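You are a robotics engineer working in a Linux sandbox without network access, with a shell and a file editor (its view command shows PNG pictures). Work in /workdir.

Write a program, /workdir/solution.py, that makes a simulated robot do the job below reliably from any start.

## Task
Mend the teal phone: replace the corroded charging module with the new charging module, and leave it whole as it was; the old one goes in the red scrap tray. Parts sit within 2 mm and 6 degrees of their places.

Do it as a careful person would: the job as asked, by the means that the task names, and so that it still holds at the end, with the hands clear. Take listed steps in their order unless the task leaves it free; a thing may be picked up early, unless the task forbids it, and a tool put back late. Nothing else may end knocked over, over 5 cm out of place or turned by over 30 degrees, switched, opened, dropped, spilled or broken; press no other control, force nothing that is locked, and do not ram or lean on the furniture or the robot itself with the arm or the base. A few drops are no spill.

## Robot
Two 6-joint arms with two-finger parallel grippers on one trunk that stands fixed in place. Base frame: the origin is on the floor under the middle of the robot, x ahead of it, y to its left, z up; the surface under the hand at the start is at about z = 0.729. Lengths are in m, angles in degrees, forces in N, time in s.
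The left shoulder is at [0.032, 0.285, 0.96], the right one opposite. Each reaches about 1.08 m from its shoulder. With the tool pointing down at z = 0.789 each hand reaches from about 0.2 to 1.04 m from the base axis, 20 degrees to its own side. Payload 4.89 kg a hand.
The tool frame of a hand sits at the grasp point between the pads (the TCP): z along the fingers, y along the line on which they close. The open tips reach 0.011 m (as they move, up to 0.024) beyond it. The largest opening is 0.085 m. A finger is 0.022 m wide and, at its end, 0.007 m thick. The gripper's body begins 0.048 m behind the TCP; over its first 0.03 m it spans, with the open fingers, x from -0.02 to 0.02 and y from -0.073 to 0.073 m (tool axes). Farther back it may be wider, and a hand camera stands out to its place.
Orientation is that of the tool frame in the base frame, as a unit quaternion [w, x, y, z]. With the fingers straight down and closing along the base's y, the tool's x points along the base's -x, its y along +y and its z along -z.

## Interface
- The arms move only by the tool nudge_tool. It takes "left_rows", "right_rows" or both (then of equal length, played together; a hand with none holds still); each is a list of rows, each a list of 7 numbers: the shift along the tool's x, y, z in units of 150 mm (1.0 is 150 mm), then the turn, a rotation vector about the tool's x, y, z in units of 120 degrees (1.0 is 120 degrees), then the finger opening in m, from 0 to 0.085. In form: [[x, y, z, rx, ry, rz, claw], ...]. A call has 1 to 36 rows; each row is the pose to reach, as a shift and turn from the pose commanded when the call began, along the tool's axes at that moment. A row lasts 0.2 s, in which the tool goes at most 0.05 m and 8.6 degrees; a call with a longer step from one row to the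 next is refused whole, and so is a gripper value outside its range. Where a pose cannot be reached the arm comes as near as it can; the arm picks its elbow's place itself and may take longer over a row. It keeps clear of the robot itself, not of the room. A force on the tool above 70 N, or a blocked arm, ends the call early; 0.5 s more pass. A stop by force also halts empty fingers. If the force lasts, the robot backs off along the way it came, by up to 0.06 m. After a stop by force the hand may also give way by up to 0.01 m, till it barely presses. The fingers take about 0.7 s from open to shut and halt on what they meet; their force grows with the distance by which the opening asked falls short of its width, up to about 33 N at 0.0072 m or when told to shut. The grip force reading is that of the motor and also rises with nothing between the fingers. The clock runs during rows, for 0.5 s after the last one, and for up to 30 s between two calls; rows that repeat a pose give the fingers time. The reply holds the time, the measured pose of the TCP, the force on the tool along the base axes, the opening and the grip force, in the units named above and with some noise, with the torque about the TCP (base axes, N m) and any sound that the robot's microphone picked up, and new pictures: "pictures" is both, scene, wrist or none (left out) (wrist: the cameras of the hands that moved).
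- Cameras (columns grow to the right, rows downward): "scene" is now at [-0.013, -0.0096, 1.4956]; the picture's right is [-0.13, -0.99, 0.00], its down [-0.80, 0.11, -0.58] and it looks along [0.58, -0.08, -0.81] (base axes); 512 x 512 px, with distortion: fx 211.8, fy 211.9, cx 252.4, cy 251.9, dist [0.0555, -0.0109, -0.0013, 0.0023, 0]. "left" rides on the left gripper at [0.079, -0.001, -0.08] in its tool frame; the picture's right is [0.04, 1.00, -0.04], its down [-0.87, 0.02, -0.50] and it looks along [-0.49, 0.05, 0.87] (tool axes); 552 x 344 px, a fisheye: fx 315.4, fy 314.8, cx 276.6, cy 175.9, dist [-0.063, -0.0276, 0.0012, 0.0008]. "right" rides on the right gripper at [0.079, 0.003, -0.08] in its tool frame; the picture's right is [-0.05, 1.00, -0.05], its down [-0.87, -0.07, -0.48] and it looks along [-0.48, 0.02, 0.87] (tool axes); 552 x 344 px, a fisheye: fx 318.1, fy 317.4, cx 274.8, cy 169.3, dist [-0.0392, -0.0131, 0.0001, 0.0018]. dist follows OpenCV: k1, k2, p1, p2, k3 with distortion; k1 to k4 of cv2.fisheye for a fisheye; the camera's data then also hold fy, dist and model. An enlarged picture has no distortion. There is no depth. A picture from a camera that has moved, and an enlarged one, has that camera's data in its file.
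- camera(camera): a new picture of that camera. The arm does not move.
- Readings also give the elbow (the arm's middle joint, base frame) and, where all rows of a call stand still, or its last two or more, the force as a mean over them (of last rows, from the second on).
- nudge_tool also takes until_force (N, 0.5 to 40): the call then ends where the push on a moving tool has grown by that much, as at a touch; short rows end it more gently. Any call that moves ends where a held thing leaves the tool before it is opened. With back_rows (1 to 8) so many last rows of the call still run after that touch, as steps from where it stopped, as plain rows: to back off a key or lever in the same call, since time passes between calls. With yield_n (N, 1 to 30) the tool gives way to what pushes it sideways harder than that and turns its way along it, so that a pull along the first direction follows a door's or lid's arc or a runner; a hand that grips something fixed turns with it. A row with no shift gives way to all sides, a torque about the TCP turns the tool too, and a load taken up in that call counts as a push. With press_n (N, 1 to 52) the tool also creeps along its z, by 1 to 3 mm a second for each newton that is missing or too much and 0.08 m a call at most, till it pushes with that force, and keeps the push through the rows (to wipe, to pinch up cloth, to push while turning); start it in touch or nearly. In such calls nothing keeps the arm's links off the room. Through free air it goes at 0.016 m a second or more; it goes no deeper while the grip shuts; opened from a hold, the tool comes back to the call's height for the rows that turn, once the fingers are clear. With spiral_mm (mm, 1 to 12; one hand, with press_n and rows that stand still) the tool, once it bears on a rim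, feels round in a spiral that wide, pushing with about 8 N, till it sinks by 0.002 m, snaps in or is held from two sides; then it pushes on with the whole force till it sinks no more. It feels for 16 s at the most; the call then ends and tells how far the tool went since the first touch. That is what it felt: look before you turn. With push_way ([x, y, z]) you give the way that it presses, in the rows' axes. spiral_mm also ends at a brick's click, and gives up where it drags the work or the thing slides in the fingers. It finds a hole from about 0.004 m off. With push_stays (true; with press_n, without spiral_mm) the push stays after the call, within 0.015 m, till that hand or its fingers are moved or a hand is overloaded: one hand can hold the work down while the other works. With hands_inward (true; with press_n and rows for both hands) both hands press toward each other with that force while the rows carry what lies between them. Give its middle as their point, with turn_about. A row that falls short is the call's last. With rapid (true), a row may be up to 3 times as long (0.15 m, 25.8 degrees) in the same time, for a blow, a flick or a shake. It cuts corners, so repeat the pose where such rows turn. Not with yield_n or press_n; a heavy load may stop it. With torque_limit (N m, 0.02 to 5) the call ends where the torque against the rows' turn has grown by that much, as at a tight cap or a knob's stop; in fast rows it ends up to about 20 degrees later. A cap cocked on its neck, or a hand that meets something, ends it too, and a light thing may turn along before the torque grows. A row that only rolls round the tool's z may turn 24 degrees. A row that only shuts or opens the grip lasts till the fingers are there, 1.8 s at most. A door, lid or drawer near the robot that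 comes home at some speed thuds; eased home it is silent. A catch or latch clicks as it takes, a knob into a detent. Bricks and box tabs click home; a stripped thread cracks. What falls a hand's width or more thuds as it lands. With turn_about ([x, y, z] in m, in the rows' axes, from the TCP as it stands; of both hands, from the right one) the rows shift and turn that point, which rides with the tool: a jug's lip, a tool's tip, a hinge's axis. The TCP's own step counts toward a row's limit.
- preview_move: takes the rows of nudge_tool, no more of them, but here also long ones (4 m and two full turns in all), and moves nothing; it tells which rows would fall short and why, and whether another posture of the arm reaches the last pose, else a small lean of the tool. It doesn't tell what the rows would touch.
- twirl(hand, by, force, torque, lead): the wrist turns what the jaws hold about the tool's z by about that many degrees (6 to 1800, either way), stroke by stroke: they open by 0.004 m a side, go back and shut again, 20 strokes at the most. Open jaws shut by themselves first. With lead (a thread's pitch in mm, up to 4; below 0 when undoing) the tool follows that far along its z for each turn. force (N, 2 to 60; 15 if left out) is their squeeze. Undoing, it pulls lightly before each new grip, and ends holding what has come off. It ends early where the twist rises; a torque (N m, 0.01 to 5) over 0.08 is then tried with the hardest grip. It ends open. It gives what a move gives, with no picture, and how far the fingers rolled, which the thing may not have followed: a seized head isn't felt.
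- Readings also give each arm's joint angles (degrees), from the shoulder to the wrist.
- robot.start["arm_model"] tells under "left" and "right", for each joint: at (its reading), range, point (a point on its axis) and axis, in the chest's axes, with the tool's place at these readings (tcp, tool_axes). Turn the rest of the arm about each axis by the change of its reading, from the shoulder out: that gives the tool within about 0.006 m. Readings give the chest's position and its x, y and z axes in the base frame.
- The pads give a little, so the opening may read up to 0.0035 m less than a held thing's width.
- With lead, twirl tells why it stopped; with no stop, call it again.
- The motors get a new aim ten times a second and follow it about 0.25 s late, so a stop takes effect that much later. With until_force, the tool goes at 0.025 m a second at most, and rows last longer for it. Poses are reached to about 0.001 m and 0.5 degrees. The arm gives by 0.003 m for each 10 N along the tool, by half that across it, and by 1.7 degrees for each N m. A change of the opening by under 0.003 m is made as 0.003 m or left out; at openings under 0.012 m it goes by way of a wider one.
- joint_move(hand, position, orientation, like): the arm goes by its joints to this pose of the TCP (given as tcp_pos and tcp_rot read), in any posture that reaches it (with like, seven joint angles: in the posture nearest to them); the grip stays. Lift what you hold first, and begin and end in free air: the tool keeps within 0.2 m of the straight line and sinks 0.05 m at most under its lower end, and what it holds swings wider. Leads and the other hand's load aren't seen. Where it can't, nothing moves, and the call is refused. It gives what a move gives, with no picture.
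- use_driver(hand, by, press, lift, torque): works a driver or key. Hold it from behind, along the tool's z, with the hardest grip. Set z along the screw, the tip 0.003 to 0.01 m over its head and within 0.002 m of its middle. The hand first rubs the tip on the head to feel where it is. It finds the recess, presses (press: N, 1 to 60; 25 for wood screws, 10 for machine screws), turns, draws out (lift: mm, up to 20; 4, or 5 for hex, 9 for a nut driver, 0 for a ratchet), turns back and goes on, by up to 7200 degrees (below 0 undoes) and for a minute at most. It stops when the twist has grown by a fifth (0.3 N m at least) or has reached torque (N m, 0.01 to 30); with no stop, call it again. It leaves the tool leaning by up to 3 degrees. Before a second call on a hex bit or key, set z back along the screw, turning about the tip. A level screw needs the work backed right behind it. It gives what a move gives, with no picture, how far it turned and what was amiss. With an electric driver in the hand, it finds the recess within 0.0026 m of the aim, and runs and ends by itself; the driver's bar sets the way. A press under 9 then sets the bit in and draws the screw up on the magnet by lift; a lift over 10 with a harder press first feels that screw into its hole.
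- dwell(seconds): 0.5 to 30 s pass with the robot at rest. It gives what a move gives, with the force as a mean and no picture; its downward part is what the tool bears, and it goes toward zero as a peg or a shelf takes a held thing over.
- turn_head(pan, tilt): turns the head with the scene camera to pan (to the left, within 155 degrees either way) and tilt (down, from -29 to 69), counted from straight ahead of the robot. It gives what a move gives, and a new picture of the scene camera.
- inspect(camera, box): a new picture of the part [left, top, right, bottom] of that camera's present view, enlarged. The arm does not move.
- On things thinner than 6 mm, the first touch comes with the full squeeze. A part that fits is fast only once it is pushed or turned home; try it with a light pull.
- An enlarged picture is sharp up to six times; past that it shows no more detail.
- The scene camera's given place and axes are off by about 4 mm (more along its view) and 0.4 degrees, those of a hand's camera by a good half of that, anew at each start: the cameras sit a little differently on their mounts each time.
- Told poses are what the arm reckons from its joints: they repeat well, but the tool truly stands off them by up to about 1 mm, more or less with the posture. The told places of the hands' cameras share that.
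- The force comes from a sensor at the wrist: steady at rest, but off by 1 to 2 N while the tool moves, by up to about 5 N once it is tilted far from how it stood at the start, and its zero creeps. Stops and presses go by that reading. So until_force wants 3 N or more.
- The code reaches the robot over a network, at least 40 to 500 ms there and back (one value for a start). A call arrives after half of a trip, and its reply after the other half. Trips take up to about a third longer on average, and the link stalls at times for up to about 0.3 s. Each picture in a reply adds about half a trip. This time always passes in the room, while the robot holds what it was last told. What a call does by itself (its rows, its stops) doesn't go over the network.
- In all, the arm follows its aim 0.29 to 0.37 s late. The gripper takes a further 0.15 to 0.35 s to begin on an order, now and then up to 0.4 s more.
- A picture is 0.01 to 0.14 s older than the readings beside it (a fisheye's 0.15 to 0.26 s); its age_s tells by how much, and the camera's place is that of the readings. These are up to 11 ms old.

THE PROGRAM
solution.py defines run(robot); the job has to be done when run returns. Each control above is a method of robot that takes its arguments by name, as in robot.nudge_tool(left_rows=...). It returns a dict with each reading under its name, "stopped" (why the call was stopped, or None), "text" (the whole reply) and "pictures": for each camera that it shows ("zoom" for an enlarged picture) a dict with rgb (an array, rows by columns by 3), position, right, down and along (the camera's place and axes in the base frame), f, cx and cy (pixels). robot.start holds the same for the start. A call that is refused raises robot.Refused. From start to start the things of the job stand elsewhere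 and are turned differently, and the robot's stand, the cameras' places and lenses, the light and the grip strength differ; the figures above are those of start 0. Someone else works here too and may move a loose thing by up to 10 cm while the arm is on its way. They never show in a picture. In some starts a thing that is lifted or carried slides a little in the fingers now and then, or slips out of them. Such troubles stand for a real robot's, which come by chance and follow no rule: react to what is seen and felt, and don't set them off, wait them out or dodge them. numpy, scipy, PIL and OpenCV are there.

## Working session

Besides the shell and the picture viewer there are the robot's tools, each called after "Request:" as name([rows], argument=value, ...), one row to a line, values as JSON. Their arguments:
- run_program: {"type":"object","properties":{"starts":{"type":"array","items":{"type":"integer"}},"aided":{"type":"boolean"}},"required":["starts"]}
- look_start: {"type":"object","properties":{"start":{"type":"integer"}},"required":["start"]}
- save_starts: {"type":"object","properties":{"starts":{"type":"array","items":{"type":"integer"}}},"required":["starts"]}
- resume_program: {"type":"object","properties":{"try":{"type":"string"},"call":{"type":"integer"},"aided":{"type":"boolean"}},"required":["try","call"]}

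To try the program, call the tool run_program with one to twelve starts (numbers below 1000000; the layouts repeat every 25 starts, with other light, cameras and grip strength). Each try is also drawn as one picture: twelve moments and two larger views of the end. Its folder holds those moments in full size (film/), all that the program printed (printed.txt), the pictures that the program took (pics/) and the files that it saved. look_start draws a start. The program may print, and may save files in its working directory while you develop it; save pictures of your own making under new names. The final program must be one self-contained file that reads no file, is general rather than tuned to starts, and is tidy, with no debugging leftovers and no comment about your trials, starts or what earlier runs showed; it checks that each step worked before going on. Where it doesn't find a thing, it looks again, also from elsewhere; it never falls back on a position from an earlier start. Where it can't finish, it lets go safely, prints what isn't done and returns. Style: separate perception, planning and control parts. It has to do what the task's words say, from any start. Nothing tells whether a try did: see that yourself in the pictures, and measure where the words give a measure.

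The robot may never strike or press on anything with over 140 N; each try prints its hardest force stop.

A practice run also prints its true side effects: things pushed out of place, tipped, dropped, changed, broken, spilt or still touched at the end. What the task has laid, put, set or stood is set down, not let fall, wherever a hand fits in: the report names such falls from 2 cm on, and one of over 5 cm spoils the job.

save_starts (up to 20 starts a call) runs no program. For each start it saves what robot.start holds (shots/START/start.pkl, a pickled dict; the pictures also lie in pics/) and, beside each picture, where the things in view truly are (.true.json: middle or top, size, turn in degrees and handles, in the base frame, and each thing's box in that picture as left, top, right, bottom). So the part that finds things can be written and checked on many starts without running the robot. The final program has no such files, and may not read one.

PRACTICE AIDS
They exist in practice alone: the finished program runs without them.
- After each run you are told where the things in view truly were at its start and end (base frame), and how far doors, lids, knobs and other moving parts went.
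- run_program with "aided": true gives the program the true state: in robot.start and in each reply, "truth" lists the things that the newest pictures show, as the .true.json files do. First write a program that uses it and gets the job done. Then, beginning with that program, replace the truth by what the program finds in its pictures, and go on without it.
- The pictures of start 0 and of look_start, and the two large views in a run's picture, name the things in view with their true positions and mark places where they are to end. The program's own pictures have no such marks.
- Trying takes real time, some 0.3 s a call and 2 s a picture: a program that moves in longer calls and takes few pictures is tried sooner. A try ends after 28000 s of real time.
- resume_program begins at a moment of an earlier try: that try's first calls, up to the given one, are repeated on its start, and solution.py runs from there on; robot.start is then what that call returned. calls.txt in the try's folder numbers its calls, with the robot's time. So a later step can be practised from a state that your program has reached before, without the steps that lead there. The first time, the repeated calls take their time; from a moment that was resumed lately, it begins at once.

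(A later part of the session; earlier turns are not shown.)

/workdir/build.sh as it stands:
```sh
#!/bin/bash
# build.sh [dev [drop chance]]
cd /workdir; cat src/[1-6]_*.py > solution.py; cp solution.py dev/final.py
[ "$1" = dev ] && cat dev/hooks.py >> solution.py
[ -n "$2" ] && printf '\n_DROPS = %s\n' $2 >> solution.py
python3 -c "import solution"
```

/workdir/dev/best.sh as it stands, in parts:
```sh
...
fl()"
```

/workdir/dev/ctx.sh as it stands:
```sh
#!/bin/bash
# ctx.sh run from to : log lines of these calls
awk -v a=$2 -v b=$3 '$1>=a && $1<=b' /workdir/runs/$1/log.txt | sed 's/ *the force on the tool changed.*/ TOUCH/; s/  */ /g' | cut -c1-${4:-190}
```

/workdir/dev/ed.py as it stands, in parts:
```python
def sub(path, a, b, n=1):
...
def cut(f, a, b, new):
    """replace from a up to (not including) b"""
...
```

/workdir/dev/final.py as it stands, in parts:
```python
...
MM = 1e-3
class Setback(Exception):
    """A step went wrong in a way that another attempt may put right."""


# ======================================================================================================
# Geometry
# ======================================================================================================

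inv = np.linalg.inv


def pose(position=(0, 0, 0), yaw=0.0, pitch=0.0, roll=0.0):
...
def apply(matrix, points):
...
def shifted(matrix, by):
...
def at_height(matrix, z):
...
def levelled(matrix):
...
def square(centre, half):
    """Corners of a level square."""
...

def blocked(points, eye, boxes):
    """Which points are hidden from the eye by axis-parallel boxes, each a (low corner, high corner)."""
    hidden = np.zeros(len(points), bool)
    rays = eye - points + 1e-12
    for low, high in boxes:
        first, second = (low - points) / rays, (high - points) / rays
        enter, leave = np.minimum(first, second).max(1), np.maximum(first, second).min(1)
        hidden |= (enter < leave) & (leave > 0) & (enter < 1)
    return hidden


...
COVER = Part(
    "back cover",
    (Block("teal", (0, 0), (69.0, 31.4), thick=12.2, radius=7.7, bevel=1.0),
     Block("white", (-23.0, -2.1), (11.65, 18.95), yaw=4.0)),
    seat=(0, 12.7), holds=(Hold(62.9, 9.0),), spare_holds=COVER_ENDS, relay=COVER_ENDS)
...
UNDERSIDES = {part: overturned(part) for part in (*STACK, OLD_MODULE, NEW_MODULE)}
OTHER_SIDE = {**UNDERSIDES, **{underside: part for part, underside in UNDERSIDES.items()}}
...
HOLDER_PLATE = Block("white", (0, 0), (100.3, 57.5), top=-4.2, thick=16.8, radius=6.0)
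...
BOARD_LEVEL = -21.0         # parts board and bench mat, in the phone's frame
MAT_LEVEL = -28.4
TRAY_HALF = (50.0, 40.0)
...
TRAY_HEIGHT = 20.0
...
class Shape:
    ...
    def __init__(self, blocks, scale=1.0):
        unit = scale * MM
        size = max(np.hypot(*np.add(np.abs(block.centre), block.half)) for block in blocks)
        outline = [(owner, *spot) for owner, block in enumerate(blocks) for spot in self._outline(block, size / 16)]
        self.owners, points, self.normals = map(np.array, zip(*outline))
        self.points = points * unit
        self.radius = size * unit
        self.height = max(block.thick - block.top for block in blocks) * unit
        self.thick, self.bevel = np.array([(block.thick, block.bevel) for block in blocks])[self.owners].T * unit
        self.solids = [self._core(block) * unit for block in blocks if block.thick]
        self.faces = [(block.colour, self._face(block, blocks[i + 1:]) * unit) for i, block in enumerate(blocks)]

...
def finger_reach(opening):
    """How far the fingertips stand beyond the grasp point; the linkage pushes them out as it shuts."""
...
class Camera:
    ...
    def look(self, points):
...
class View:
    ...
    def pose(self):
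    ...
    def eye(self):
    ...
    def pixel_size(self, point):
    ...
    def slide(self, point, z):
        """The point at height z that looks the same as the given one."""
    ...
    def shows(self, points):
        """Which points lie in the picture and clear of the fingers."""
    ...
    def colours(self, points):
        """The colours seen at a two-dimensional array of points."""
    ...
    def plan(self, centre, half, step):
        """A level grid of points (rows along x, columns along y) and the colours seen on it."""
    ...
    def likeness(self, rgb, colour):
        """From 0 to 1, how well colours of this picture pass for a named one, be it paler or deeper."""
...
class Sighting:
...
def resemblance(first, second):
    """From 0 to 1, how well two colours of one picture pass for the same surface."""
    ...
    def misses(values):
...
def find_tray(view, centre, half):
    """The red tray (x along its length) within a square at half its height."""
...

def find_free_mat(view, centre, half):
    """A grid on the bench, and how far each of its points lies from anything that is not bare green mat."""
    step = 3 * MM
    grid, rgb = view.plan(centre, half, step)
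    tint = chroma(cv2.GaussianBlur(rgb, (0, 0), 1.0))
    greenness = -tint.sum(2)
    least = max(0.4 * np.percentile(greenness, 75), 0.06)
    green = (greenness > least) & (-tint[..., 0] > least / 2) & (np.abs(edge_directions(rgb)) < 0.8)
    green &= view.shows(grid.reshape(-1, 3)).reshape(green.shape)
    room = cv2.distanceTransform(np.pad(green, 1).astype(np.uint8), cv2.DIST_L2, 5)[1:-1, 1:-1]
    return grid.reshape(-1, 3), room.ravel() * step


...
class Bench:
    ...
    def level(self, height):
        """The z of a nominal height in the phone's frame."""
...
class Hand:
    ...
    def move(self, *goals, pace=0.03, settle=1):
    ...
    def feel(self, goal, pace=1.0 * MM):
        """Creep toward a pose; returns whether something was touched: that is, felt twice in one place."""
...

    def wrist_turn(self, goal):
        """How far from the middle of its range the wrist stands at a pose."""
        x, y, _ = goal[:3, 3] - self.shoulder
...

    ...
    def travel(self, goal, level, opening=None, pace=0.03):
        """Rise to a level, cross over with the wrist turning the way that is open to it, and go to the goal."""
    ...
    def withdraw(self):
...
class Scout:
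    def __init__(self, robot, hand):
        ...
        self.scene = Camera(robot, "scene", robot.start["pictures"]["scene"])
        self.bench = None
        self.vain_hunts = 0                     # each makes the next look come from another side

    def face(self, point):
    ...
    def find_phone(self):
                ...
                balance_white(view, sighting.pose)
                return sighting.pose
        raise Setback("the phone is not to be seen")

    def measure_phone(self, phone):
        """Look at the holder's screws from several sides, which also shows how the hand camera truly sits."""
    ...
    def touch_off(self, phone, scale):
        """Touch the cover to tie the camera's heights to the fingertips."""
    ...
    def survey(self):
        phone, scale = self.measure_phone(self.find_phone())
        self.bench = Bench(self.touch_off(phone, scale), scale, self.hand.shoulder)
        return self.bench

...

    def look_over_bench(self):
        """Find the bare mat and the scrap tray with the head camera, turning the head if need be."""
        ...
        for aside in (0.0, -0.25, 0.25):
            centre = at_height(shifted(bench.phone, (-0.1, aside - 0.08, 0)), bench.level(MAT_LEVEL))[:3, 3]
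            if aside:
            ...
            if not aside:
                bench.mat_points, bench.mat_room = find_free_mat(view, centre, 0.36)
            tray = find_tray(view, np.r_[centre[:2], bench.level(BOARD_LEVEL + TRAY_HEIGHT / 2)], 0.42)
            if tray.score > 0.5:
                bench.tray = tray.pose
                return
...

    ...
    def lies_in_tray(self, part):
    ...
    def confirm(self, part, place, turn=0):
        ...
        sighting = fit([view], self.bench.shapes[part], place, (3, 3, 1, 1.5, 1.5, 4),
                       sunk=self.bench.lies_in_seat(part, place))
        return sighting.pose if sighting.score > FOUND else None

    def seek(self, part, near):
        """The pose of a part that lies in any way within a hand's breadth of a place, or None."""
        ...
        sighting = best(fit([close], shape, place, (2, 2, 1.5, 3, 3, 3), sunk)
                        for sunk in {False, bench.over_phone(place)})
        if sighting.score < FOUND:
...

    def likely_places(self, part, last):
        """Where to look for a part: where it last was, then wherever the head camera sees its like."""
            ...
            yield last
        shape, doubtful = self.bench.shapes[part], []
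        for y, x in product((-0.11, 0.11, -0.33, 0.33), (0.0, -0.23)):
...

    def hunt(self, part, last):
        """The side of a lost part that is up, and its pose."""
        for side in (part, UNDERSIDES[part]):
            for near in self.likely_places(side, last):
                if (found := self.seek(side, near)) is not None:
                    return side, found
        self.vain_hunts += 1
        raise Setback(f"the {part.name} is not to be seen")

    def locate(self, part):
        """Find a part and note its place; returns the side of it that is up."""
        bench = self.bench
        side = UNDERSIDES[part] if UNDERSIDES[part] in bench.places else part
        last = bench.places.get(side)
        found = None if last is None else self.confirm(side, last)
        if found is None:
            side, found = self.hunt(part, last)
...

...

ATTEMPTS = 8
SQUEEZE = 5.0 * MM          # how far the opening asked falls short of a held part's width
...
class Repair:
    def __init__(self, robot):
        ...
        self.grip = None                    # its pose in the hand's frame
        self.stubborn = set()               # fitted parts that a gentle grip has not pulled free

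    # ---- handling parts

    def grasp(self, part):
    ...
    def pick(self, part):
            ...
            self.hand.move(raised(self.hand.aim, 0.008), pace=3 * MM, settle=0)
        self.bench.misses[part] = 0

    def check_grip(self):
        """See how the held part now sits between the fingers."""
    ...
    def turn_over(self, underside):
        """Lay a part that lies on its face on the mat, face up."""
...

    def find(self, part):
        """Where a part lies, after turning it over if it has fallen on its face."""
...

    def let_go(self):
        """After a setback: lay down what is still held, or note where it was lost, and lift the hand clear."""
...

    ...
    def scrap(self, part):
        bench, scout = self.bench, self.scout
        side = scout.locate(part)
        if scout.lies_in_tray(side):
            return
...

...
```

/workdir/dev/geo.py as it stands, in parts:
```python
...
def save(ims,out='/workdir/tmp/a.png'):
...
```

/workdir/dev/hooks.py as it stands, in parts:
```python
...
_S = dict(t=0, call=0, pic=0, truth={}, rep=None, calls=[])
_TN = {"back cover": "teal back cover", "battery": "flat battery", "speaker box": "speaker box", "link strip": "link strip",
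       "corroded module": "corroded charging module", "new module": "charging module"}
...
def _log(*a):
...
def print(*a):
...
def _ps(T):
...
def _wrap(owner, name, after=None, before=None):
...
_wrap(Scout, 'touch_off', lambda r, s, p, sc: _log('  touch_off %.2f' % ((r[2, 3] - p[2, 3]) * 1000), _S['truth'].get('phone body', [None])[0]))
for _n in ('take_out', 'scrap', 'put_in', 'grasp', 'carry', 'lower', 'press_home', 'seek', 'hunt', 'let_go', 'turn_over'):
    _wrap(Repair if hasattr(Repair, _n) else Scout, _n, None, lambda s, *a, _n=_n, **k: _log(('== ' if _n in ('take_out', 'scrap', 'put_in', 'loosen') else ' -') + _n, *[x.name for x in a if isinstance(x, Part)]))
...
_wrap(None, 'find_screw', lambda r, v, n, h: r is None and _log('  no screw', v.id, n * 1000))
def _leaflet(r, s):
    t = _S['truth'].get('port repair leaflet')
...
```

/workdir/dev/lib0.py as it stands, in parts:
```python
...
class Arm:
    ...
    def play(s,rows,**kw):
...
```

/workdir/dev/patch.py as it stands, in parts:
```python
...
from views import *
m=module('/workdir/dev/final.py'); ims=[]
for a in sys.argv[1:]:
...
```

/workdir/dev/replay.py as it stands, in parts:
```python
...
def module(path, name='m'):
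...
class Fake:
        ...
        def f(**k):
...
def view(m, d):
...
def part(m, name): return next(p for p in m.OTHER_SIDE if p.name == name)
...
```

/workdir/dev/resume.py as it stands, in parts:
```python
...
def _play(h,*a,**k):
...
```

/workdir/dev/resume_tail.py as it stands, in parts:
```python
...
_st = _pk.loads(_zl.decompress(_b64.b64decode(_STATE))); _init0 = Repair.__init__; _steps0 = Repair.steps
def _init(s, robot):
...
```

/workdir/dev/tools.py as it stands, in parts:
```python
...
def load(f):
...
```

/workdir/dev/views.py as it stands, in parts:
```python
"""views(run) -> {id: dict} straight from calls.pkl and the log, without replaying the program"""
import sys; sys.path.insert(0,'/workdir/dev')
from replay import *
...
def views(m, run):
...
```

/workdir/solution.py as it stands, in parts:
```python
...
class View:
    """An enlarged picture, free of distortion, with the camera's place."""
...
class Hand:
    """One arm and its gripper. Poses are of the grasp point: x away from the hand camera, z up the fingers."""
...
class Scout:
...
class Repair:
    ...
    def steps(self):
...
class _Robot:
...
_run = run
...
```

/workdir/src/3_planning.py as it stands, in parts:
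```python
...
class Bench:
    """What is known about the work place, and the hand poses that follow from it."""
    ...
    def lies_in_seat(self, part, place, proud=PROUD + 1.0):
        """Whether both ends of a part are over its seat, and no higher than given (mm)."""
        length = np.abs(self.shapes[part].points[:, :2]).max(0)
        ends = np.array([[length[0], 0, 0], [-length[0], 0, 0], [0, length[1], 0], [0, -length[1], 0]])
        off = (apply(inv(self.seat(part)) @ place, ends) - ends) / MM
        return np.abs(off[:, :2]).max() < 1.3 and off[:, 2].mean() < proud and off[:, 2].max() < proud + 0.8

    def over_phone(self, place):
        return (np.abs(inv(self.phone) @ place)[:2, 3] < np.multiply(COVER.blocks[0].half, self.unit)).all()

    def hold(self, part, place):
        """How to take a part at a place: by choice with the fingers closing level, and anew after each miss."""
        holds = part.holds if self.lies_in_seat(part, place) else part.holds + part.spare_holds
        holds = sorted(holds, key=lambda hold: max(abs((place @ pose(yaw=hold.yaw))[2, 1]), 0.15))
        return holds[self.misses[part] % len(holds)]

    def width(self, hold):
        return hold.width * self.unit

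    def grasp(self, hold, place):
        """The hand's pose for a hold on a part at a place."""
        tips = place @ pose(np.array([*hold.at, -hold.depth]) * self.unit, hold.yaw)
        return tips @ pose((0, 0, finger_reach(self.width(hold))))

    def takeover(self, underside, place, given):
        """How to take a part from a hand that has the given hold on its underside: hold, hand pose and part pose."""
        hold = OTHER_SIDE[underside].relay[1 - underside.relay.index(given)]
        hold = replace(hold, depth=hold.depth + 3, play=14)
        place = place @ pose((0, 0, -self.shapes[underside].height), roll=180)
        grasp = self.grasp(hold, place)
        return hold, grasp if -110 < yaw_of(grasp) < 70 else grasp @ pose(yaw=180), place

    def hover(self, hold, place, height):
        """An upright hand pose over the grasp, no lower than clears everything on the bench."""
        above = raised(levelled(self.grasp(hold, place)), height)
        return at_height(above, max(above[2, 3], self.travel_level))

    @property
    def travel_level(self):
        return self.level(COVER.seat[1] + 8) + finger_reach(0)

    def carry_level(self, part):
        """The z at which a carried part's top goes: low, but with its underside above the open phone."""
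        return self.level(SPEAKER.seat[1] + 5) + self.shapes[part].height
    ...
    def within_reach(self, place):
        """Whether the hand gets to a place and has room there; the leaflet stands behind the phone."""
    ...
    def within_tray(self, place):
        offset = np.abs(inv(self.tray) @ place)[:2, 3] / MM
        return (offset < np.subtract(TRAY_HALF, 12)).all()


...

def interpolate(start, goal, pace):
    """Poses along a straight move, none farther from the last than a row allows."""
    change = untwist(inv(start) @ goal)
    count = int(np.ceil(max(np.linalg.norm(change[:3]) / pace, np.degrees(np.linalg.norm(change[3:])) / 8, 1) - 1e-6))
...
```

View /tmp/o.png

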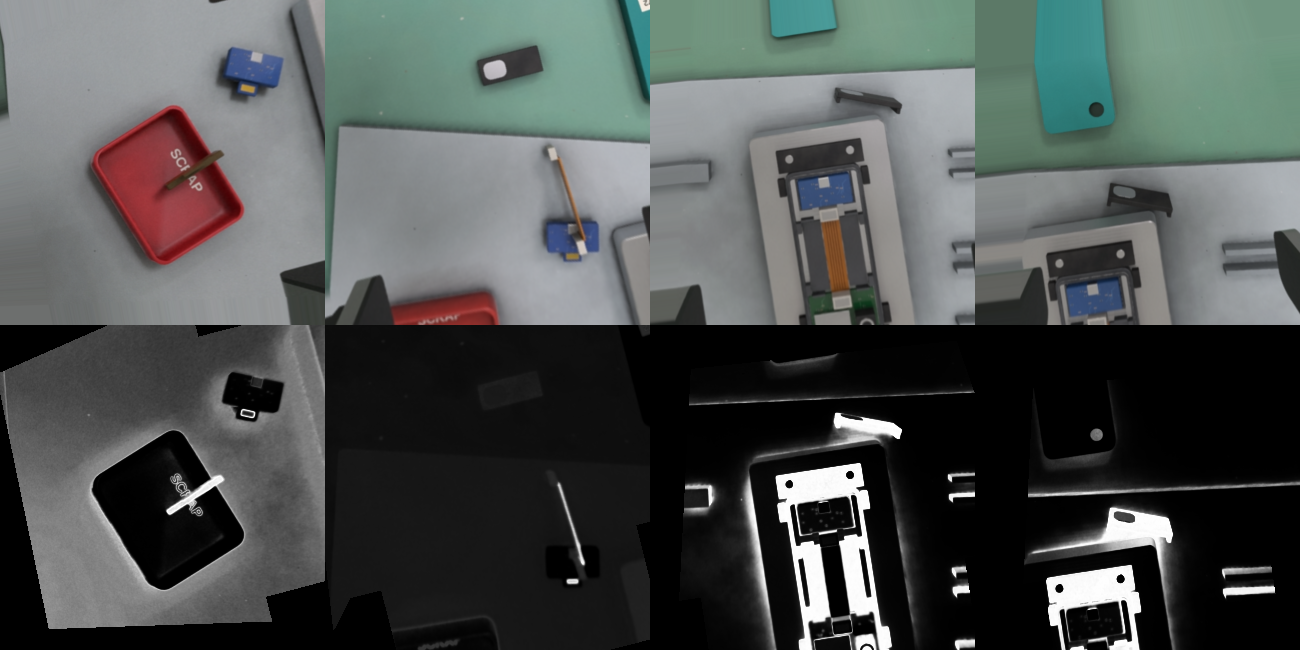

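```bash
cd /workdir && cat > dev/diff.py <<'E'
import sys; sys.path.insert(0,'/workdir/dev')
from views import *
m=module('/workdir/dev/final.py'); ims=[]
for a in sys.argv[1:]:
    r,i0,name=a.split(':'); V,b=views(m,r); sc=[i for i in V if V[i]['cam']=='scene']; ref=view(m,V[sc[1]])
    t=[V[i]['truth'][name] for i in V if i>=int(i0)][8]; c=np.array(t['centre'])
    i=next(i for i in sc if i>int(i0) and view(m,V[i]).shows(m.square(c,0.025)).all()); v=view(m,V[i])
    z=b.level(m.BOARD_LEVEL+10); centre=v.slide(v.eye+v.pose[:3,2],z)
    g,rgb=v.plan(centre,0.15,0.001); old=ref.colours(g); f=lambda x:cv2.GaussianBlur(x,(0,0),1.3)
    gain=np.median(rgb/(old+1),axis=(0,1)); print(r,sc[1],i,gain,ref.rgb.shape,ref.pixel_size(c),v.pixel_size(c))
    k=(1-m.resemblance(f(rgb),f(old*gain)))*v.shows(g.reshape(-1,3)).reshape(g.shape[:2])
    ims.append(np.hstack([np.clip(old,0,255),np.clip(rgb,0,255),np.repeat(k[...,None],3,2)*255]).astype(np.uint8))
Image.fromarray(np.vstack(ims)).save('/tmp/o.png')
E
python3 dev/diff.py "025_start56:28:corroded charging module" "025_start58:23:link strip" "025_start53:69:speaker box"
```

```text
025_start56 7 29 [1. 1. 1.] (512, 512, 3) 0.0018076683741473777 0.0006072314628771751
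025_start58 7 24 [0.99 0.97 0.96] (512, 512, 3) 0.001621054430804804 0.0005883544547987201
025_start53 7 75 [0.96 0.95 0.98] (512, 512, 3) 0.00162464583958647 0.000561260583974472
```

View /tmp/o.png

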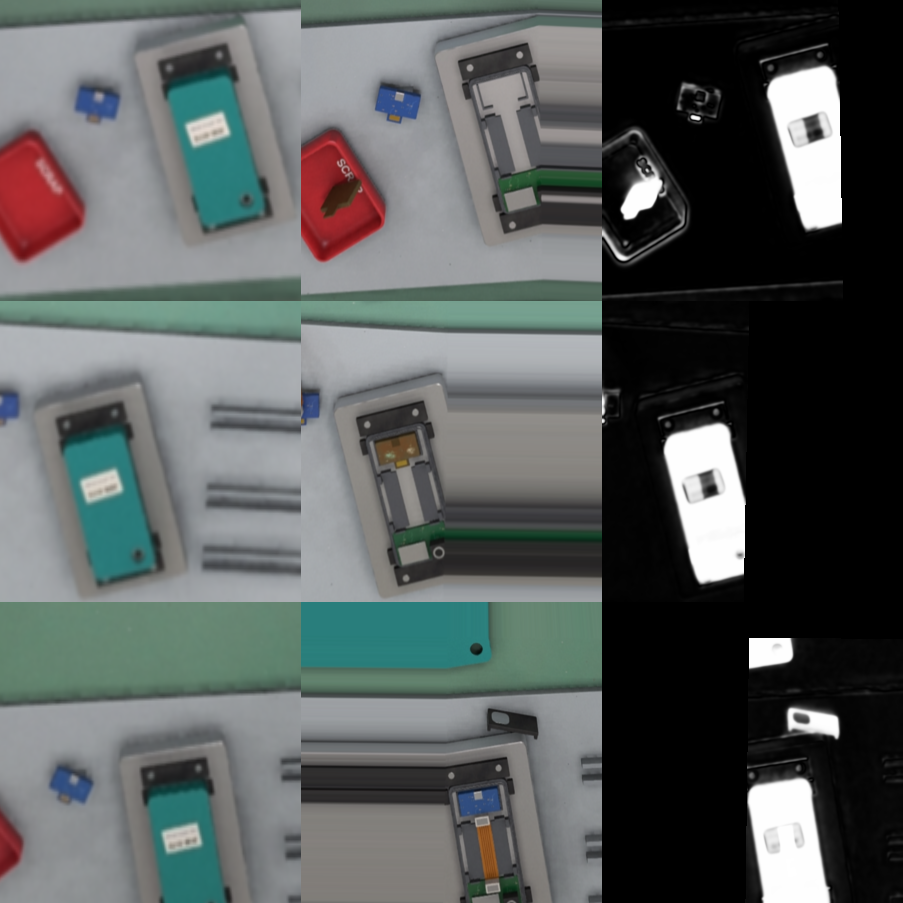

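```bash
cd /workdir && cp -r src old/src_025 && cat dev/resume.py && cat > /tmp/e.py <<'E'
from ed import sub, cut
sub('m', '''    """A step went wrong in a way that another attempt may put right."""
''', '''    """A step went wrong in a way that another attempt may put right."""


class Stray(Setback):
    """A part shows at a place but lies on neither face."""

    def __init__(self, part, place):
        super().__init__(f"the {part.name} does not lie flat")
        self.place = place
''')
sub('m', '''def blocked(points, eye, boxes):''', '''def outside(points, place, half):
    """How far points lie outside a level rectangle round a pose; negative within it."""
    return (np.abs(apply(inv(levelled(place)), points)[..., :2]) - half).max(-1)


def blocked(points, eye, boxes):''')
sub('m', '''        self.radius = size * unit
''', '''        self.radius, self.half = size * unit, np.abs(self.points[:, :2]).max(0)
''')
sub('v', '''def find_free_mat(view, centre, half):''', '''def find_newcomer(before, view, colour, centre, half, vacant):
    """The largest patch of a colour (x along its length) that has come to a vacant place since an earlier picture."""
    step = 1.5 * MM
    grid, rgb = view.plan(centre, half, step)
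    earlier, points = before.colours(grid), grid.reshape(-1, 3)
    changed = resemblance(rgb, earlier * np.median(rgb / (earlier + 1), axis=(0, 1))) < 0.4
    changed &= (view.shows(points) & before.shows(points) & vacant(points)).reshape(changed.shape)
    _, labels = cv2.connectedComponents(changed.astype(np.uint8))
    areas = np.bincount(labels.ravel(), (changed * view.likeness(rgb, colour) ** 2).ravel()) * (step / MM) ** 2
    if areas.max() < 40:
        return None
    patch = grid[labels == areas.argmax()]
    length = np.linalg.eigh(np.cov(patch[:, :2].T))[1][:, 1]
    return pose(patch.mean(0), np.degrees(np.arctan2(length[1], length[0])))


def find_free_mat(view, centre, half):''')
sub('p', '''        length = np.abs(self.shapes[part].points[:, :2]).max(0)
        ends = np.array([[length[0], 0, 0], [-length[0], 0, 0], [0, length[1], 0], [0, -length[1], 0]])
''', '''        x, y = self.shapes[part].half
        ends = np.array([[x, 0, 0], [-x, 0, 0], [0, y, 0], [0, -y, 0]])
''')
cut('p', '''    def over_phone(self, place):''', '''    def width(self, hold):''', '''    def over_phone(self, place):
        return outside(place[:3, 3], self.phone, self.shapes[COVER].half) < 0

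    def clear_of_others(self, part, points):
        """How far points lie from the phone and from the other parts."""
        things = [(COVER, self.phone), *((other, place) for other, place in self.places.items()
                                         if other not in (part, OTHER_SIDE[part]))]
        return np.min([outside(points, place, self.shapes[thing].half) for thing, place in things], axis=0)

    def holds(self, part, place):
        """The ways to take a part at a place, first those in which the fingers close level."""
        holds = part.holds if self.lies_in_seat(part, place) else part.holds + part.spare_holds
        return sorted(holds, key=lambda hold: max(abs((place @ pose(yaw=hold.yaw))[2, 1]), 0.15))

    def hold(self, part, place):
        """How to take a part at a place: anew after each miss."""
        holds = self.holds(part, place)
        return holds[self.misses[part] % len(holds)]

    def hemmed_in(self, part):
        """Whether a part outside the phone has been missed in every hold."""
        place = self.places[part]
        return self.misses[part] >= len(self.holds(part, place)) and not self.over_phone(place)

    def ways_out(self, part, place):
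        """Level poses at a place whose x points into the open, best first; by choice across the place's own x."""
        def merit(turn):
            end = apply(levelled(place) @ pose(yaw=turn), (RAKE_STROKE, 0, 0))
            room = min(self.clear_of_others(part, end), 0.04,
                       outside(end, self.phone, np.multiply(HOLDER_PLATE.half, self.unit)),
                       np.inf if self.tray is None else abs(outside(end, self.tray, np.multiply(TRAY_HALF, MM))))
            return room + 0.025 * (abs(turn) == 90)

        return [levelled(place) @ pose(yaw=turn) for turn in sorted((90, -90, 0, 180), key=merit, reverse=True)]

''')
sub('p', '''        offset = np.abs(inv(self.tray) @ place)[:2, 3] / MM
        return (offset < np.subtract(TRAY_HALF, 12)).all()
''', '''        return self.tray is not None and outside(place[:3, 3], self.tray, np.multiply(TRAY_HALF, MM)) < -0.012
''')
sub('p', '''

def interpolate(''', '''RAKE_STROKE = 0.035


def interpolate(''')
sub('c', '''    def wrist_turn(self, goal):''', '''    def drag(self, goal):
        """From a touch, slide toward a pose with the fingertips bearing lightly on what is under them."""
        stopped = self._play(interpolate(self.aim, goal, 1.2 * MM), press_n=4, until_force=12)
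        self.aim = self.pose
        if stopped and "as was asked" not in stopped:
            raise Setback(stopped)

    def wrist_turn(self, goal):''')
sub('s', '''        self.bench = None
''', '''        self.bench = None
        self.first_view = None                  # of the bench, before any part was moved
''')
sub('s', '''        phone, scale = self.measure_phone(self.find_phone())
        self.bench = Bench(self.touch_off(phone, scale), scale, self.hand.shoulder)
''', '''        self.scene.correction = np.eye(4)
        view, seen = self.find_phone()
        phone, scale = self.measure_phone(seen)
        self.bench = Bench(self.touch_off(phone, scale), scale, self.hand.shoulder)
        self.scene.correction = pose((phone[:3, 3] - view.slide(seen[:3, 3], phone[2, 3])) @ view.told[:3, :3])
''')
sub('s', '''                return sighting.pose
        raise Setback("the phone is''', '''                return view, sighting.pose
        raise Setback("the phone is''')
sub('s', '''    def look_over_bench(self):''', '''    def bench_centre(self, level, aside=0.0):
        return at_height(shifted(self.bench.phone, (-0.1, aside - 0.08, 0)), self.bench.level(level))[:3, 3]

    def look_over_bench(self):''')
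sub('s', '''at_height(shifted(bench.phone, (-0.1, aside - 0.08, 0)), bench.level(MAT_LEVEL))[:3, 3]''', '''self.bench_centre(MAT_LEVEL, aside)''')
sub('s', '''find_free_mat(view, centre, 0.36)
            tray = find_tray(view, np.r_[centre[:2], bench.level(BOARD_LEVEL + TRAY_HEIGHT / 2)], 0.42)
''', '''find_free_mat(view, centre, 0.36)
            self.first_view = self.first_view or view
            tray = find_tray(view, self.bench_centre(BOARD_LEVEL + TRAY_HEIGHT / 2, aside), 0.42)
''')
sub('s', '''                       sunk=self.bench.lies_in_seat(part, place))''', '''                       sunk=self.bench.lies_in_seat(part, place) or self.bench.within_tray(place))''')
sub('s', '''{False, bench.over_phone(place)})''', '''{False, bench.over_phone(place) or bench.within_tray(place)})''')
cut('s', '''    def likely_places(self, part, last):''', '''        shape, doubtful =''', '''    def newcomer(self, part):
        """Where the head camera sees something of a part's colour that was not there at first, or None."""
        self.hand.withdraw()
        view = self.scene.look(square(self.bench_centre(MAT_LEVEL), 0.33))
        place = find_newcomer(self.first_view, view, part.blocks[0].colour, self.bench_centre(BOARD_LEVEL + 8), 0.33,
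                              lambda points: self.bench.clear_of_others(part, points) > 0.008)
        return place if place is not None and self.bench.within_reach(place) else None

    def lookalikes(self, part):
        """The places at which the head camera sees something like a part."""
''')
cut('s', '''    def hunt(self, part, last):''', '''    def locate(self, part):''', '''    def hunt(self, part, last):
        """The side of a lost part that is up, and its pose."""
        if last is not None and (found := self.seek(part, last)) is not None:
            return part, found
        underside, stray = UNDERSIDES[part], self.newcomer(part)
        rounds = [(part, [stray]), (underside, [stray]), (part, self.lookalikes(part))]
        if stray is None or self.vain_hunts % 3 == 2:
            rounds += [(underside, [last]), (underside, self.lookalikes(underside))]
        for side, places in rounds:
            for near in places:
                if near is not None and (found := self.seek(side, near)) is not None:
                    return side, found
        self.vain_hunts += 1
        raise Setback(f"the {part.name} is not to be seen") if stray is None else Stray(part, stray)

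''')
cut('j', '''    def find(self, part):''', '''    def let_go(self):''', '''    def rake(self, part, place):
        """Draw a part into the open with the fingertips; one that stands on edge is laid flat by that."""
        bench, hand = self.bench, self.hand
        way = bench.ways_out(part, place)[self.rakes % 3]
        self.rakes += 1
        start = at_height(way @ pose((-4 * MM, 0, 0)), bench.travel_level + 0.02)
        start = start @ pose(yaw=180 * (abs(hand.wrist_turn(start)) > 90))
        hand.travel(start, start[2, 3], opening=0)
        if not hand.feel(at_height(start, bench.level(MAT_LEVEL - 4) + finger_reach(0)), pace=2 * MM):
            raise Setback(f"nothing was felt where the {part.name} lies")
        hand.drag(shifted(hand.aim, way[:3, 0] * RAKE_STROKE))
        hand.move(at_height(hand.aim, bench.travel_level), pace=0.012)

    def bring_to_hand(self, part):
        """Locate a part, raking it out if it cannot be taken as it lies; returns the side of it that is up."""
        try:
            side = self.scout.locate(part)
            if not self.bench.hemmed_in(side):
                return side
            self.bench.misses[side] = 0
            self.rake(side, self.bench.places[side])
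        except Stray as stray:
            self.rake(part, stray.place)
        return self.scout.locate(part)

    def find(self, part):
        """Where a part lies, after turning it over if it has fallen on its face."""
        if self.bring_to_hand(part) != part:
            self.turn_over(UNDERSIDES[part])
            if self.scout.locate(part) != part:
                raise Setback(f"the {part.name} still lies on its face")
        return self.bench.places[part]

''')
sub('j', '''        self.bench.misses[part] = 0

    def check_grip''', '''        self.bench.misses[part] = self.rakes = 0

    def check_grip''')
sub('j', '''pulled free

''', '''pulled free
        self.rakes = 0                      # since a part was last picked up; each goes another way

''')
sub('j', '''        side = scout.locate(part)
        if scout.lies_in_tray(side):''', '''        side = self.bring_to_hand(part)
        if scout.lies_in_tray(side):''')
sub('j', 'ATTEMPTS = 8', 'ATTEMPTS = 10')
sub('h', "'let_go', 'turn_over'):", "'let_go', 'turn_over', 'rake'):")
sub('h', "def _leaflet(r, s):", "_wrap(Scout, 'newcomer', lambda r, s, p: _log('  newcomer', p.name, _S['pic'], None if r is None else _ps(r), _S['truth'].get(_TN[p.name], [{}])[0].get('centre')))\ndef _leaflet(r, s):")
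E
PYTHONPATH=dev python3 /tmp/e.py && ./build.sh dev && sed -n '/^RESTS/,/^def interp/p' src/3_planning.py; grep -n "3[0-9][0-9]" runs/025_start51/calls.txt | sed -n 1,3p; wc -l runs/025_start51/calls.txt; tail -5 runs/025_start51/calls.txt; tail -3 runs/025_start51/log.txt
```

```text
"""resume.py run call [script.py] : build a dev solution.py that goes on from that call (script defines go(rep))"""
import sys, base64, zlib, subprocess; sys.path.insert(0,'/workdir/dev')
from replay import *
run=os.path.abspath(sys.argv[1]); N=int(sys.argv[2])
m=module(run+'/solution.py','old'); m._DROPS=0; f=Fake(run); f.calls=f.calls[:N]; lens=f.start['pictures']
cur=[0]; old=m.Repair.persist
def persist(s,*a): old(s,*a); cur[0]+=1
m.Repair.persist=persist
last={}; play=m.Hand._play
def _play(h,*a,**k):
    r=play(h,*a,**k); last[h.side]=h.opening; return r
m.Hand._play=_play
cwd=os.getcwd(); os.chdir(tempfile.mkdtemp())
try: m._run(m._Robot(f))
except End: pass
os.chdir(cwd); r=m._S['rep']; b=r.bench; sc=r.scout
keep=b.mat_room>0.03
st=dict(step=cur[0],phone=b.phone,scale=b.scale,places={p.name:v for p,v in b.places.items()},fitted=[p.name for p in b.fitted],tray=b.tray,mat=(b.mat_points[keep].astype('f4'),b.mat_room[keep].astype('f4')),
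  corr=sc.wrist.correction,bal=(sc.wrist.balance,sc.scene.balance),mount=(sc.wrist.mount,sc.scene.mount),held=r.held and r.held.name,grip=r.grip,hold=getattr(r,'hold',None) and r.hold.__dict__,aim=r.hand.aim,opening=last['right'],lens=lens)
subprocess.run(['./build.sh','dev'])
with open('solution.py','a') as o:
    o.write('\n_STATE=%r\n'%base64.b64encode(zlib.compress(pickle.dumps(st))))
    o.write(open('dev/resume_tail.py').read())
    if len(sys.argv)>3: o.write(open(sys.argv[3]).read()+'\nRepair.steps=lambda s:[("go",lambda: go(s))]\nATTEMPTS=1\n')
print('step',cur[0],r.steps()[cur[0]][0],'held',st['held'])
RESTS = {"left": pose((0.42, 0.46, 1.08)), "right": pose((0.58, -0.30, 1.06))}      # out of the head camera's way
OFFER = pose((0.50, -0.02, 0.99), yaw=45, pitch=-70)        # the right hand, holding a part out to the left
RAKE_STROKE = 0.035


def interpolate(start, goal, pace):
145:145 300.9 s nudge_tool
146:146 302.5 s nudge_tool
147:147 304.0 s nudge_tool
332 runs/025_start51/calls.txt
328 664.0 s nudge_tool
329 665.4 s nudge_tool
330 667.0 s nudge_tool
331 668.6 s nudge_tool
332 672.4 s nudge_tool
326 668.6     mv   tip (-25.4 -64.5 16.3 | 0.2 0.0 -0.1) err [-0.  -0.1 -0.2] w 21.6/21.4 g 0 f [0.4 0.2 0.1] 
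327 672.4     mv   tip (-90.6 -255.7 274.5 | 0.2 0.0 -0.1) err [ 0.   0.6 -0.3] w 21.6/21.4 g 0 f [0.4 0.5 0.3] 
327 672.4 real 504 s cpu 15 s pics 63
```

```bash
cd /workdir && cat dev/resume_tail.py; grep -n -E "PRINT|DROP" runs/025_start5[068]/log.txt | awk '{print $1,$2,$3,$4,$5,$6}' | head -0
```

```text
import base64 as _b64, zlib as _zl
_st = _pk.loads(_zl.decompress(_b64.b64decode(_STATE))); _init0 = Repair.__init__; _steps0 = Repair.steps
def _init(s, robot):
    robot.start = dict(robot.start, pictures=_st['lens'], arm_model=robot.start.get('arm_model') or {'right': {'point': [[0.06, -0.42, 0]]}, 'left': {'point': [[0.06, 0.42, 0]]}})
    _init0(s, robot); P = {p.name: p for p in OTHER_SIDE}; sc = s.scout
    b = s.bench = sc.bench = Bench(_st['phone'], _st['scale'], s.hand.shoulder)
    b.places = {P[k]: v for k, v in _st['places'].items()}; b.fitted = {P[k] for k in _st['fitted']}; b.tray = _st['tray']; b.mat_points, b.mat_room = (x.astype(float) for x in _st['mat'])
    sc.wrist.correction = _st['corr']; sc.wrist.balance, sc.scene.balance = _st['bal']; sc.wrist.mount, sc.scene.mount = _st['mount']
    s.held = P.get(_st['held']); s.grip = _st['grip']; s.hold = _st['hold'] and Hold(**_st['hold']); s.hand.aim = _st['aim']; s.hand.opening = _st['opening']; s.hand.loaded = bool(s.held)
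Repair.__init__ = _init
Repair.steps = lambda s: _steps0(s)[_st['step']:]
```

```bash
cd /workdir && cat > dev/resume.py <<'E'
"""resume.py [-n steps] run:call ... [script.py] : build a dev solution.py that goes on from any of these logged calls (script defines go(rep))"""
import sys, base64, zlib, subprocess, re; sys.path.insert(0,'/workdir/dev')
from replay import *
def state(run,N):
    run='/workdir/runs/'+run; cache=run+'/state%d.pkl'%N
    drops=sum(int(l.split()[0])<N for l in open(run+'/log.txt') if '  DROP' in l); print(os.path.basename(run),'real call',N+drops)
    if os.path.exists(cache): return pickle.load(open(cache,'rb'))
    m=module(run+'/solution.py','old'); m._DROPS=0; f=Fake(run); f.calls=f.calls[:N]; lens=f.start['pictures']
    cur=[0]; old=m.Repair.persist
    def persist(s,*a): old(s,*a); cur[0]+=1
    m.Repair.persist=persist
    last={}; play=m.Hand._play
    def _play(h,*a,**k):
        r=play(h,*a,**k); last[h.side]=h.opening; return r
    m.Hand._play=_play
    pics=[]; init=m.View.__init__; seen=[]; fp=m.Scout.find_phone
    def vinit(v,p,c): init(v,p,c); c.name=='scene' and pics.append((p,v))
    m.View.__init__=vinit
    m.Scout.find_phone=lambda s:(seen.append(fp(s)),seen[-1])[1]
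    cwd=os.getcwd(); os.chdir(tempfile.mkdtemp()); so=sys.stdout; sys.stdout=open(os.devnull,'w')
    try: m._run(m._Robot(f))
    except End: pass
    os.chdir(cwd); sys.stdout=so; r=m._S['rep']; b=r.bench; sc=r.scout; v=pics[0][1]
    scorr=sc.scene.correction if isinstance(seen[0],tuple) else m.pose((b.phone[:3,3]-v.slide(seen[0][:3,3],b.phone[2,3]))@v.told[:3,:3])
    keep=b.mat_room>0.03
    st=dict(step=cur[0],phone=b.phone,scale=b.scale,places={p.name:v for p,v in b.places.items()},fitted=[p.name for p in b.fitted],tray=b.tray,mat=(b.mat_points[keep].astype('f4'),b.mat_room[keep].astype('f4')),
      corr=sc.wrist.correction,scorr=scorr,first=pics[1][0],bal=(sc.wrist.balance,sc.scene.balance),mount=(sc.wrist.mount,sc.scene.mount),held=r.held and r.held.name,grip=r.grip,hold=getattr(r,'hold',None) and r.hold.__dict__,aim=r.hand.aim,opening=last['right'],lens=lens,time=m._S['t'])
    print(' step',cur[0],r.steps()[cur[0]][0],'held',st['held']); pickle.dump(st,open(cache,'wb')); return st
A=sys.argv[1:]; n=99
if A[0]=='-n': n=int(A[1]); A=A[2:]
S=[state(a.split(':')[0],int(a.split(':')[1])) for a in A if ':' in a]
subprocess.run(['./build.sh','dev'])
with open('solution.py','a') as o:
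    o.write('\n_STATE=%r\n_NSTEPS=%d\n'%(base64.b64encode(zlib.compress(pickle.dumps(S))),n))
    o.write(open('dev/resume_tail.py').read())
    if A[-1].endswith('.py'): o.write(open(A[-1]).read()+'\nRepair.steps=lambda s:[("go",lambda: go(s))]\nATTEMPTS=1\n')
E
python3 - <<'E'
s=open('/workdir/dev/resume_tail.py').read()
s=s.replace("_st = _pk.loads(_zl.decompress(_b64.b64decode(_STATE)));","_sts = _pk.loads(_zl.decompress(_b64.b64decode(_STATE))); _st = {};")
s=s.replace("def _init(s, robot):\n","def _init(s, robot):\n    _st.update(min(_sts, key=lambda x: abs(x['time'] - robot.start['time'])))\n")
s=s.replace("    s.held = P.get","    sc.scene.correction = _st['scorr']; sc.first_view = View(_st['first'], sc.scene)\n    s.held = P.get")
s=s.replace("[_st['step']:]","[_st['step']:][:_NSTEPS]")
open('/workdir/dev/resume_tail.py','w').write(s)
E
time python3 dev/resume.py -n 1 025_start50:107 025_start51:267 025_start53:331 025_start56:137 025_start58:106; ls -la solution.py
```

```text
025_start50 real call 110
 step 5 take out the link strip held None
025_start51 real call 272
 step 8 fit the link strip held None
025_start53 real call 338
 step 9 fit the speaker box held None
025_start56 real call 141
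 step 6 put the corroded module in the scrap tray held None
025_start58 real call 109
 step 5 take out the link strip held None
-rw-r--r-- 1 agent agent 3297458 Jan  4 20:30 solution.py
real	0m43.760s
user	0m49.227s
sys	0m0.483s
```

Request:
resume_program(try="025_start58", call=109, aided=true)

```text
start 58: the program ran to its end; ended at 471 s after 108 calls; force stops 0; side effects: none; picture: runs/026_start58/film.png
truly, at the start (base frame, m): phone body middle [0.675, -0.054, 0.754], turned -76.0 degrees; charging module middle [0.599, -0.167, 0.741], turned -89.0 degrees; teal back cover middle [0.675, -0.054, 0.758], turned -76.0 degrees; scrap top [0.688, -0.27, 0.735], turned 99.0 degrees; red scrap tray middle [0.688, -0.27, 0.741], turned 99.0 degrees; port repair parts board middle [0.671, -0.04, 0.731], turned -93.0 degrees; phone holder middle [0.675, -0.054, 0.741], turned -76.0 degrees
truly, at the end (base frame, m): phone body middle [0.675, -0.054, 0.754], turned -76.0 degrees; charging module middle [0.601, -0.173, 0.741], turned -100.0 degrees; link strip middle [0.44, -0.31, 0.727], turned -76.0 degrees; speaker box middle [0.459, -0.215, 0.728], turned -76.0 degrees; flat battery middle [0.464, 0.05, 0.727], turned -76.0 degrees; teal back cover middle [0.419, -0.085, 0.729], turned -76.0 degrees; corroded charging module middle [0.63, -0.065, 0.755], turned -76.0 degrees; scrap top [0.688, -0.27, 0.735], turned 99.0 degrees; red scrap tray middle [0.688, -0.27, 0.741], turned 99.0 degrees; phone holder middle [0.675, -0.054, 0.741], turned -76.0 degrees; port repair parts board middle [0.671, -0.04, 0.731], turned -93.0 degrees
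The phone is mended and the corroded module lies in the scrap tray.
```

```bash
cd /workdir && dev/best.sh 026_start58 0 200 150 | grep -v -E "search|fit " ; n=$(grep -m1 -- -rake runs/026_start58/log.txt | awk '{print $1}'); dev/ctx.sh 026_start58 $n $((n+7)) | grep mv
```

```text
0 0.0 == take_out link strip
2 214.6 -hunt link strip
2 214.6 -seek link strip
6 223.4 newcomer link strip 3 (575.7 -166.3 739.0 | -171.8 0.0 0.0) [0.56, -0.173, 0.746]
6 223.4 -seek link strip
10 234.0 -seek overturned link strip
30 265.2 -seek link strip
34 277.5 -seek link strip
36 282.8 -seek link strip
40 294.6 -rake link strip
48 317.3 -hunt link strip
48 317.3 -seek link strip
54 335.0 newcomer link strip 24 (574.5 -179.8 739.0 | -169.7 0.0 0.0) [0.563, -0.185, 0.742]
54 335.0 -seek link strip
58 343.9 -seek overturned link strip
64 359.8 -turn_over overturned link strip
64 359.8 -grasp overturned link strip
82 409.0 -let_go
84 414.9 -carry
85 419.7 -lower
89 427.9 rest -0.9
94 442.0 -grasp link strip
99 451.8 -carry
101 455.8 slide link strip (-0.2 0.2 -0.3 | 0.1 -0.5 -0.1)
101 455.8 -lower
105 464.0 rest -0.8
107 467.4 PRINT The phone is mended and the corroded module lies in the scrap tray.
107 467.4 -let_go
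108 470.8 real 208 s cpu 16 s pics 31
 41 295.9 mv tip (-60.8 6.7 40.7 | 90.9 0.0 0.0) err [0.11 0.06 0.02] w 30.4/30.4 g 0 f [ 0.2 -0.4 0.4] 
 42 299.3 mv tip (-124.5 -80.8 40.4 | 84.1 0.1 0.2) err [-0.02 0.05 -0.18] w 0.0/0.0 g 36 f [-0.3 -0.1 -0.2] 
 43 304.1 mv F tip (-124.6 -80.2 4.3 | 84.1 0.1 0.2) err [ 0.28 -0.46 -0. ] w 0.0/0.0 g 37 f [-0.4 0.2 1.7] d): TOUCH
 44 305.4 mv F tip (-124.6 -80.5 4.2 | 84.1 0.1 0.2) err [ 0.18 -0.26 -0. ] w 0.0/0.0 g 35 f [-0.4 -0.3 2.1] ): TOUCH
 45 312.2 mv F tip (-128.0 -115.6 -4.3 | 84.1 0.1 0.1) err [-0.2 -0. 8.5] w 0.0/0.0 g 36 f [-0.8 0.4 0.7] 
 46 313.9 mv tip (-128.0 -115.8 20.2 | 84.1 0.1 0.1) err [0. 0.2 0.02] w 0.0/0.0 g 37 f [ 0.1 -0.2 -0.3] 
 47 317.3 mv tip (-170.5 -130.9 43.8 | 45.2 -0.3 -0.2) err [ 0.09 -0.15 0.49] w 30.0/30.4 g 0 f [ 0.1 -0.4 -0.2] 
```

Request:
resume_program(try="025_start51", call=272, aided=true)

```text
start 51: the program ran to its end; ended at 811 s after 112 calls; force stops 2, the hardest at 70 N; side effects: none; picture: runs/027_start51/film.png
truly, at the start (base frame, m): phone body middle [0.671, -0.045, 0.765], turned -90.0 degrees; charging module middle [0.6, -0.148, 0.752], turned -95.0 degrees; teal back cover middle [0.671, -0.045, 0.769], turned -90.0 degrees; scrap top [0.671, -0.291, 0.746], turned 170.0 degrees; red scrap tray middle [0.671, -0.291, 0.752], turned 170.0 degrees; port repair parts board middle [0.673, -0.022, 0.742], turned -95.0 degrees; phone holder middle [0.671, -0.045, 0.752], turned -90.0 degrees
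truly, at the end (base frame, m): phone body middle [0.671, -0.045, 0.765], turned -90.0 degrees; charging module middle [0.624, -0.045, 0.766], turned -90.0 degrees; link strip middle [0.615, -0.111, 0.746], turned -90.0 degrees; speaker box middle [0.458, -0.203, 0.739], turned -90.0 degrees; flat battery middle [0.469, 0.061, 0.738], turned -90.0 degrees; teal back cover middle [0.421, -0.074, 0.74], turned -90.0 degrees; corroded charging module middle [0.676, -0.296, 0.748], turned -99.0 degrees; scrap top [0.672, -0.291, 0.746], turned 170.0 degrees; red scrap tray middle [0.672, -0.291, 0.752], turned 170.0 degrees; phone holder middle [0.671, -0.045, 0.752], turned -90.0 degrees; port repair parts board middle [0.673, -0.022, 0.742], turned -95.0 degrees; label feeder middle [0.594, 0.719, 0.772], turned -101.0 degrees
Trying again: the fingers do not get down beside the link strip
Trying again: the fingers do not get down beside the link strip
Trying again: stopped in row 6 (right hand): the force on the tool passed its limit at 70 N (the readings are from after the stop); the commanded pose
Trying again: the fingers do not get down beside the link strip
Trying again: the fingers do not get down beside the link strip
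Trying again: the fingers do not get down beside the link strip
Trying again: the fingers do not get down beside the link strip
Trying again: the fingers do not get down beside the link strip
Trying again: stopped in row 6 (right hand): the force on the tool passed its limit at 70 N (the readings are from after the stop); the commanded pose
Stopped: the fingers do not get down beside the link strip. Not done: fit the link strip.
```

Request:
resume_program(try="025_start53", call=338, aided=true)

```text
start 53: the program ran to its end; ended at 792 s after 105 calls; force stops 0; side effects: none; picture: runs/028_start53/film.png
truly, at the start (base frame, m): phone body middle [0.69, 0.018, 0.768], turned -81.0 degrees; charging module middle [0.639, -0.098, 0.756], turned -115.0 degrees; teal back cover middle [0.69, 0.018, 0.772], turned -81.0 degrees; scrap top [0.7, -0.202, 0.75], turned -52.0 degrees; red scrap tray middle [0.7, -0.202, 0.756], turned -52.0 degrees; phone holder middle [0.69, 0.018, 0.755], turned -81.0 degrees; port repair parts board middle [0.695, 0.033, 0.746], turned -87.0 degrees
truly, at the end (base frame, m): phone body middle [0.69, 0.019, 0.768], turned -81.0 degrees; charging module middle [0.646, 0.012, 0.769], turned -81.0 degrees; link strip middle [0.689, 0.018, 0.77], turned -82.0 degrees; speaker box middle [0.576, 0.045, 0.757], turned -100.0 degrees; flat battery middle [0.503, -0.142, 0.742], turned -82.0 degrees; teal back cover middle [0.458, -0.013, 0.744], turned -81.0 degrees; corroded charging module middle [0.703, -0.205, 0.752], turned -140.0 degrees; scrap top [0.7, -0.202, 0.75], turned -52.0 degrees; red scrap tray middle [0.7, -0.202, 0.756], turned -52.0 degrees
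Trying again: the fingers did not close on the overturned speaker box
Trying again: the fingers did not close on the overturned speaker box
Trying again: the fingers did not close on the overturned speaker box
Trying again: the fingers did not close on the overturned speaker box
Trying again: the fingers did not close on the overturned speaker box
Trying again: the fingers did not close on the overturned speaker box
Trying again: the fingers did not close on the overturned speaker box
Trying again: the fingers did not close on the overturned speaker box
Trying again: the fingers did not close on the overturned speaker box
Stopped: the fingers did not close on the overturned speaker box. Not done: fit the speaker box.
```

Request:
resume_program(try="025_start56", call=141, aided=true)

```text
start 56: the program ran to its end; ended at 385 s after 55 calls; force stops 0; side effects: none; picture: runs/029_start56/film.png
truly, at the start (base frame, m): phone body middle [0.631, 0.03, 0.758], turned -75.0 degrees; charging module middle [0.607, -0.09, 0.743], turned -102.0 degrees; teal back cover middle [0.631, 0.03, 0.761], turned -75.0 degrees; scrap top [0.697, -0.16, 0.737], turned 32.0 degrees; red scrap tray middle [0.697, -0.16, 0.743], turned 32.0 degrees; phone holder middle [0.631, 0.03, 0.744], turned -75.0 degrees; port repair parts board middle [0.657, 0.043, 0.733], turned -86.0 degrees
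truly, at the end (base frame, m): phone body middle [0.631, 0.03, 0.758], turned -75.0 degrees; charging module middle [0.607, -0.09, 0.743], turned -102.0 degrees; link strip middle [0.341, -0.157, 0.73], turned -75.0 degrees; speaker box middle [0.437, 0.115, 0.73], turned -75.0 degrees; flat battery middle [0.453, -0.158, 0.729], turned -75.0 degrees; teal back cover middle [0.402, -0.019, 0.732], turned -75.0 degrees; corroded charging module middle [0.672, -0.166, 0.739], turned 118.0 degrees; scrap top [0.697, -0.16, 0.737], turned 32.0 degrees; red scrap tray middle [0.697, -0.16, 0.743], turned 32.0 degrees
The phone is mended and the corroded module lies in the scrap tray.
```

Request:
resume_program(try="025_start50", call=110, aided=true)

```text
start 50: the program ran to its end; ended at 908 s after 248 calls; force stops 0; side effects: none; picture: runs/030_start50/film.png
truly, at the start (base frame, m): phone body middle [0.61, 0.039, 0.76], turned -108.0 degrees; charging module middle [0.57, -0.068, 0.746], turned -83.0 degrees; teal back cover middle [0.61, 0.039, 0.764], turned -108.0 degrees; scrap top [0.636, -0.201, 0.741], turned 148.0 degrees; red scrap tray middle [0.636, -0.201, 0.747], turned 148.0 degrees; port repair parts board middle [0.63, 0.058, 0.736], turned -91.0 degrees; phone holder middle [0.61, 0.039, 0.747], turned -108.0 degrees; port repair leaflet middle [0.898, 0.04, 0.862], turned -94.0 degrees
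truly, at the end (base frame, m): phone body middle [0.61, 0.038, 0.76], turned -107.0 degrees; charging module middle [0.57, -0.068, 0.746], turned -83.0 degrees; link strip middle [0.328, -0.137, 0.733], turned -107.0 degrees; speaker box middle [0.426, -0.127, 0.733], turned -108.0 degrees; flat battery middle [0.421, 0.14, 0.733], turned -108.0 degrees; teal back cover middle [0.384, 0.013, 0.735], turned -98.0 degrees; corroded charging module middle [0.564, 0.053, 0.761], turned -107.0 degrees; scrap top [0.636, -0.201, 0.741], turned 148.0 degrees; red scrap tray middle [0.636, -0.201, 0.747], turned 148.0 degrees
Trying again: the fingers do not get down beside the overturned link strip
Trying again: the fingers do not get down beside the overturned link strip
Trying again: the link strip does not lie flat
Trying again: the fingers do not get down beside the overturned link strip
Trying again: the fingers do not get down beside the overturned link strip
Trying again: the link strip does not lie flat
Trying again: the fingers do not get down beside the overturned link strip
The phone is mended and the corroded module lies in the scrap tray.
```

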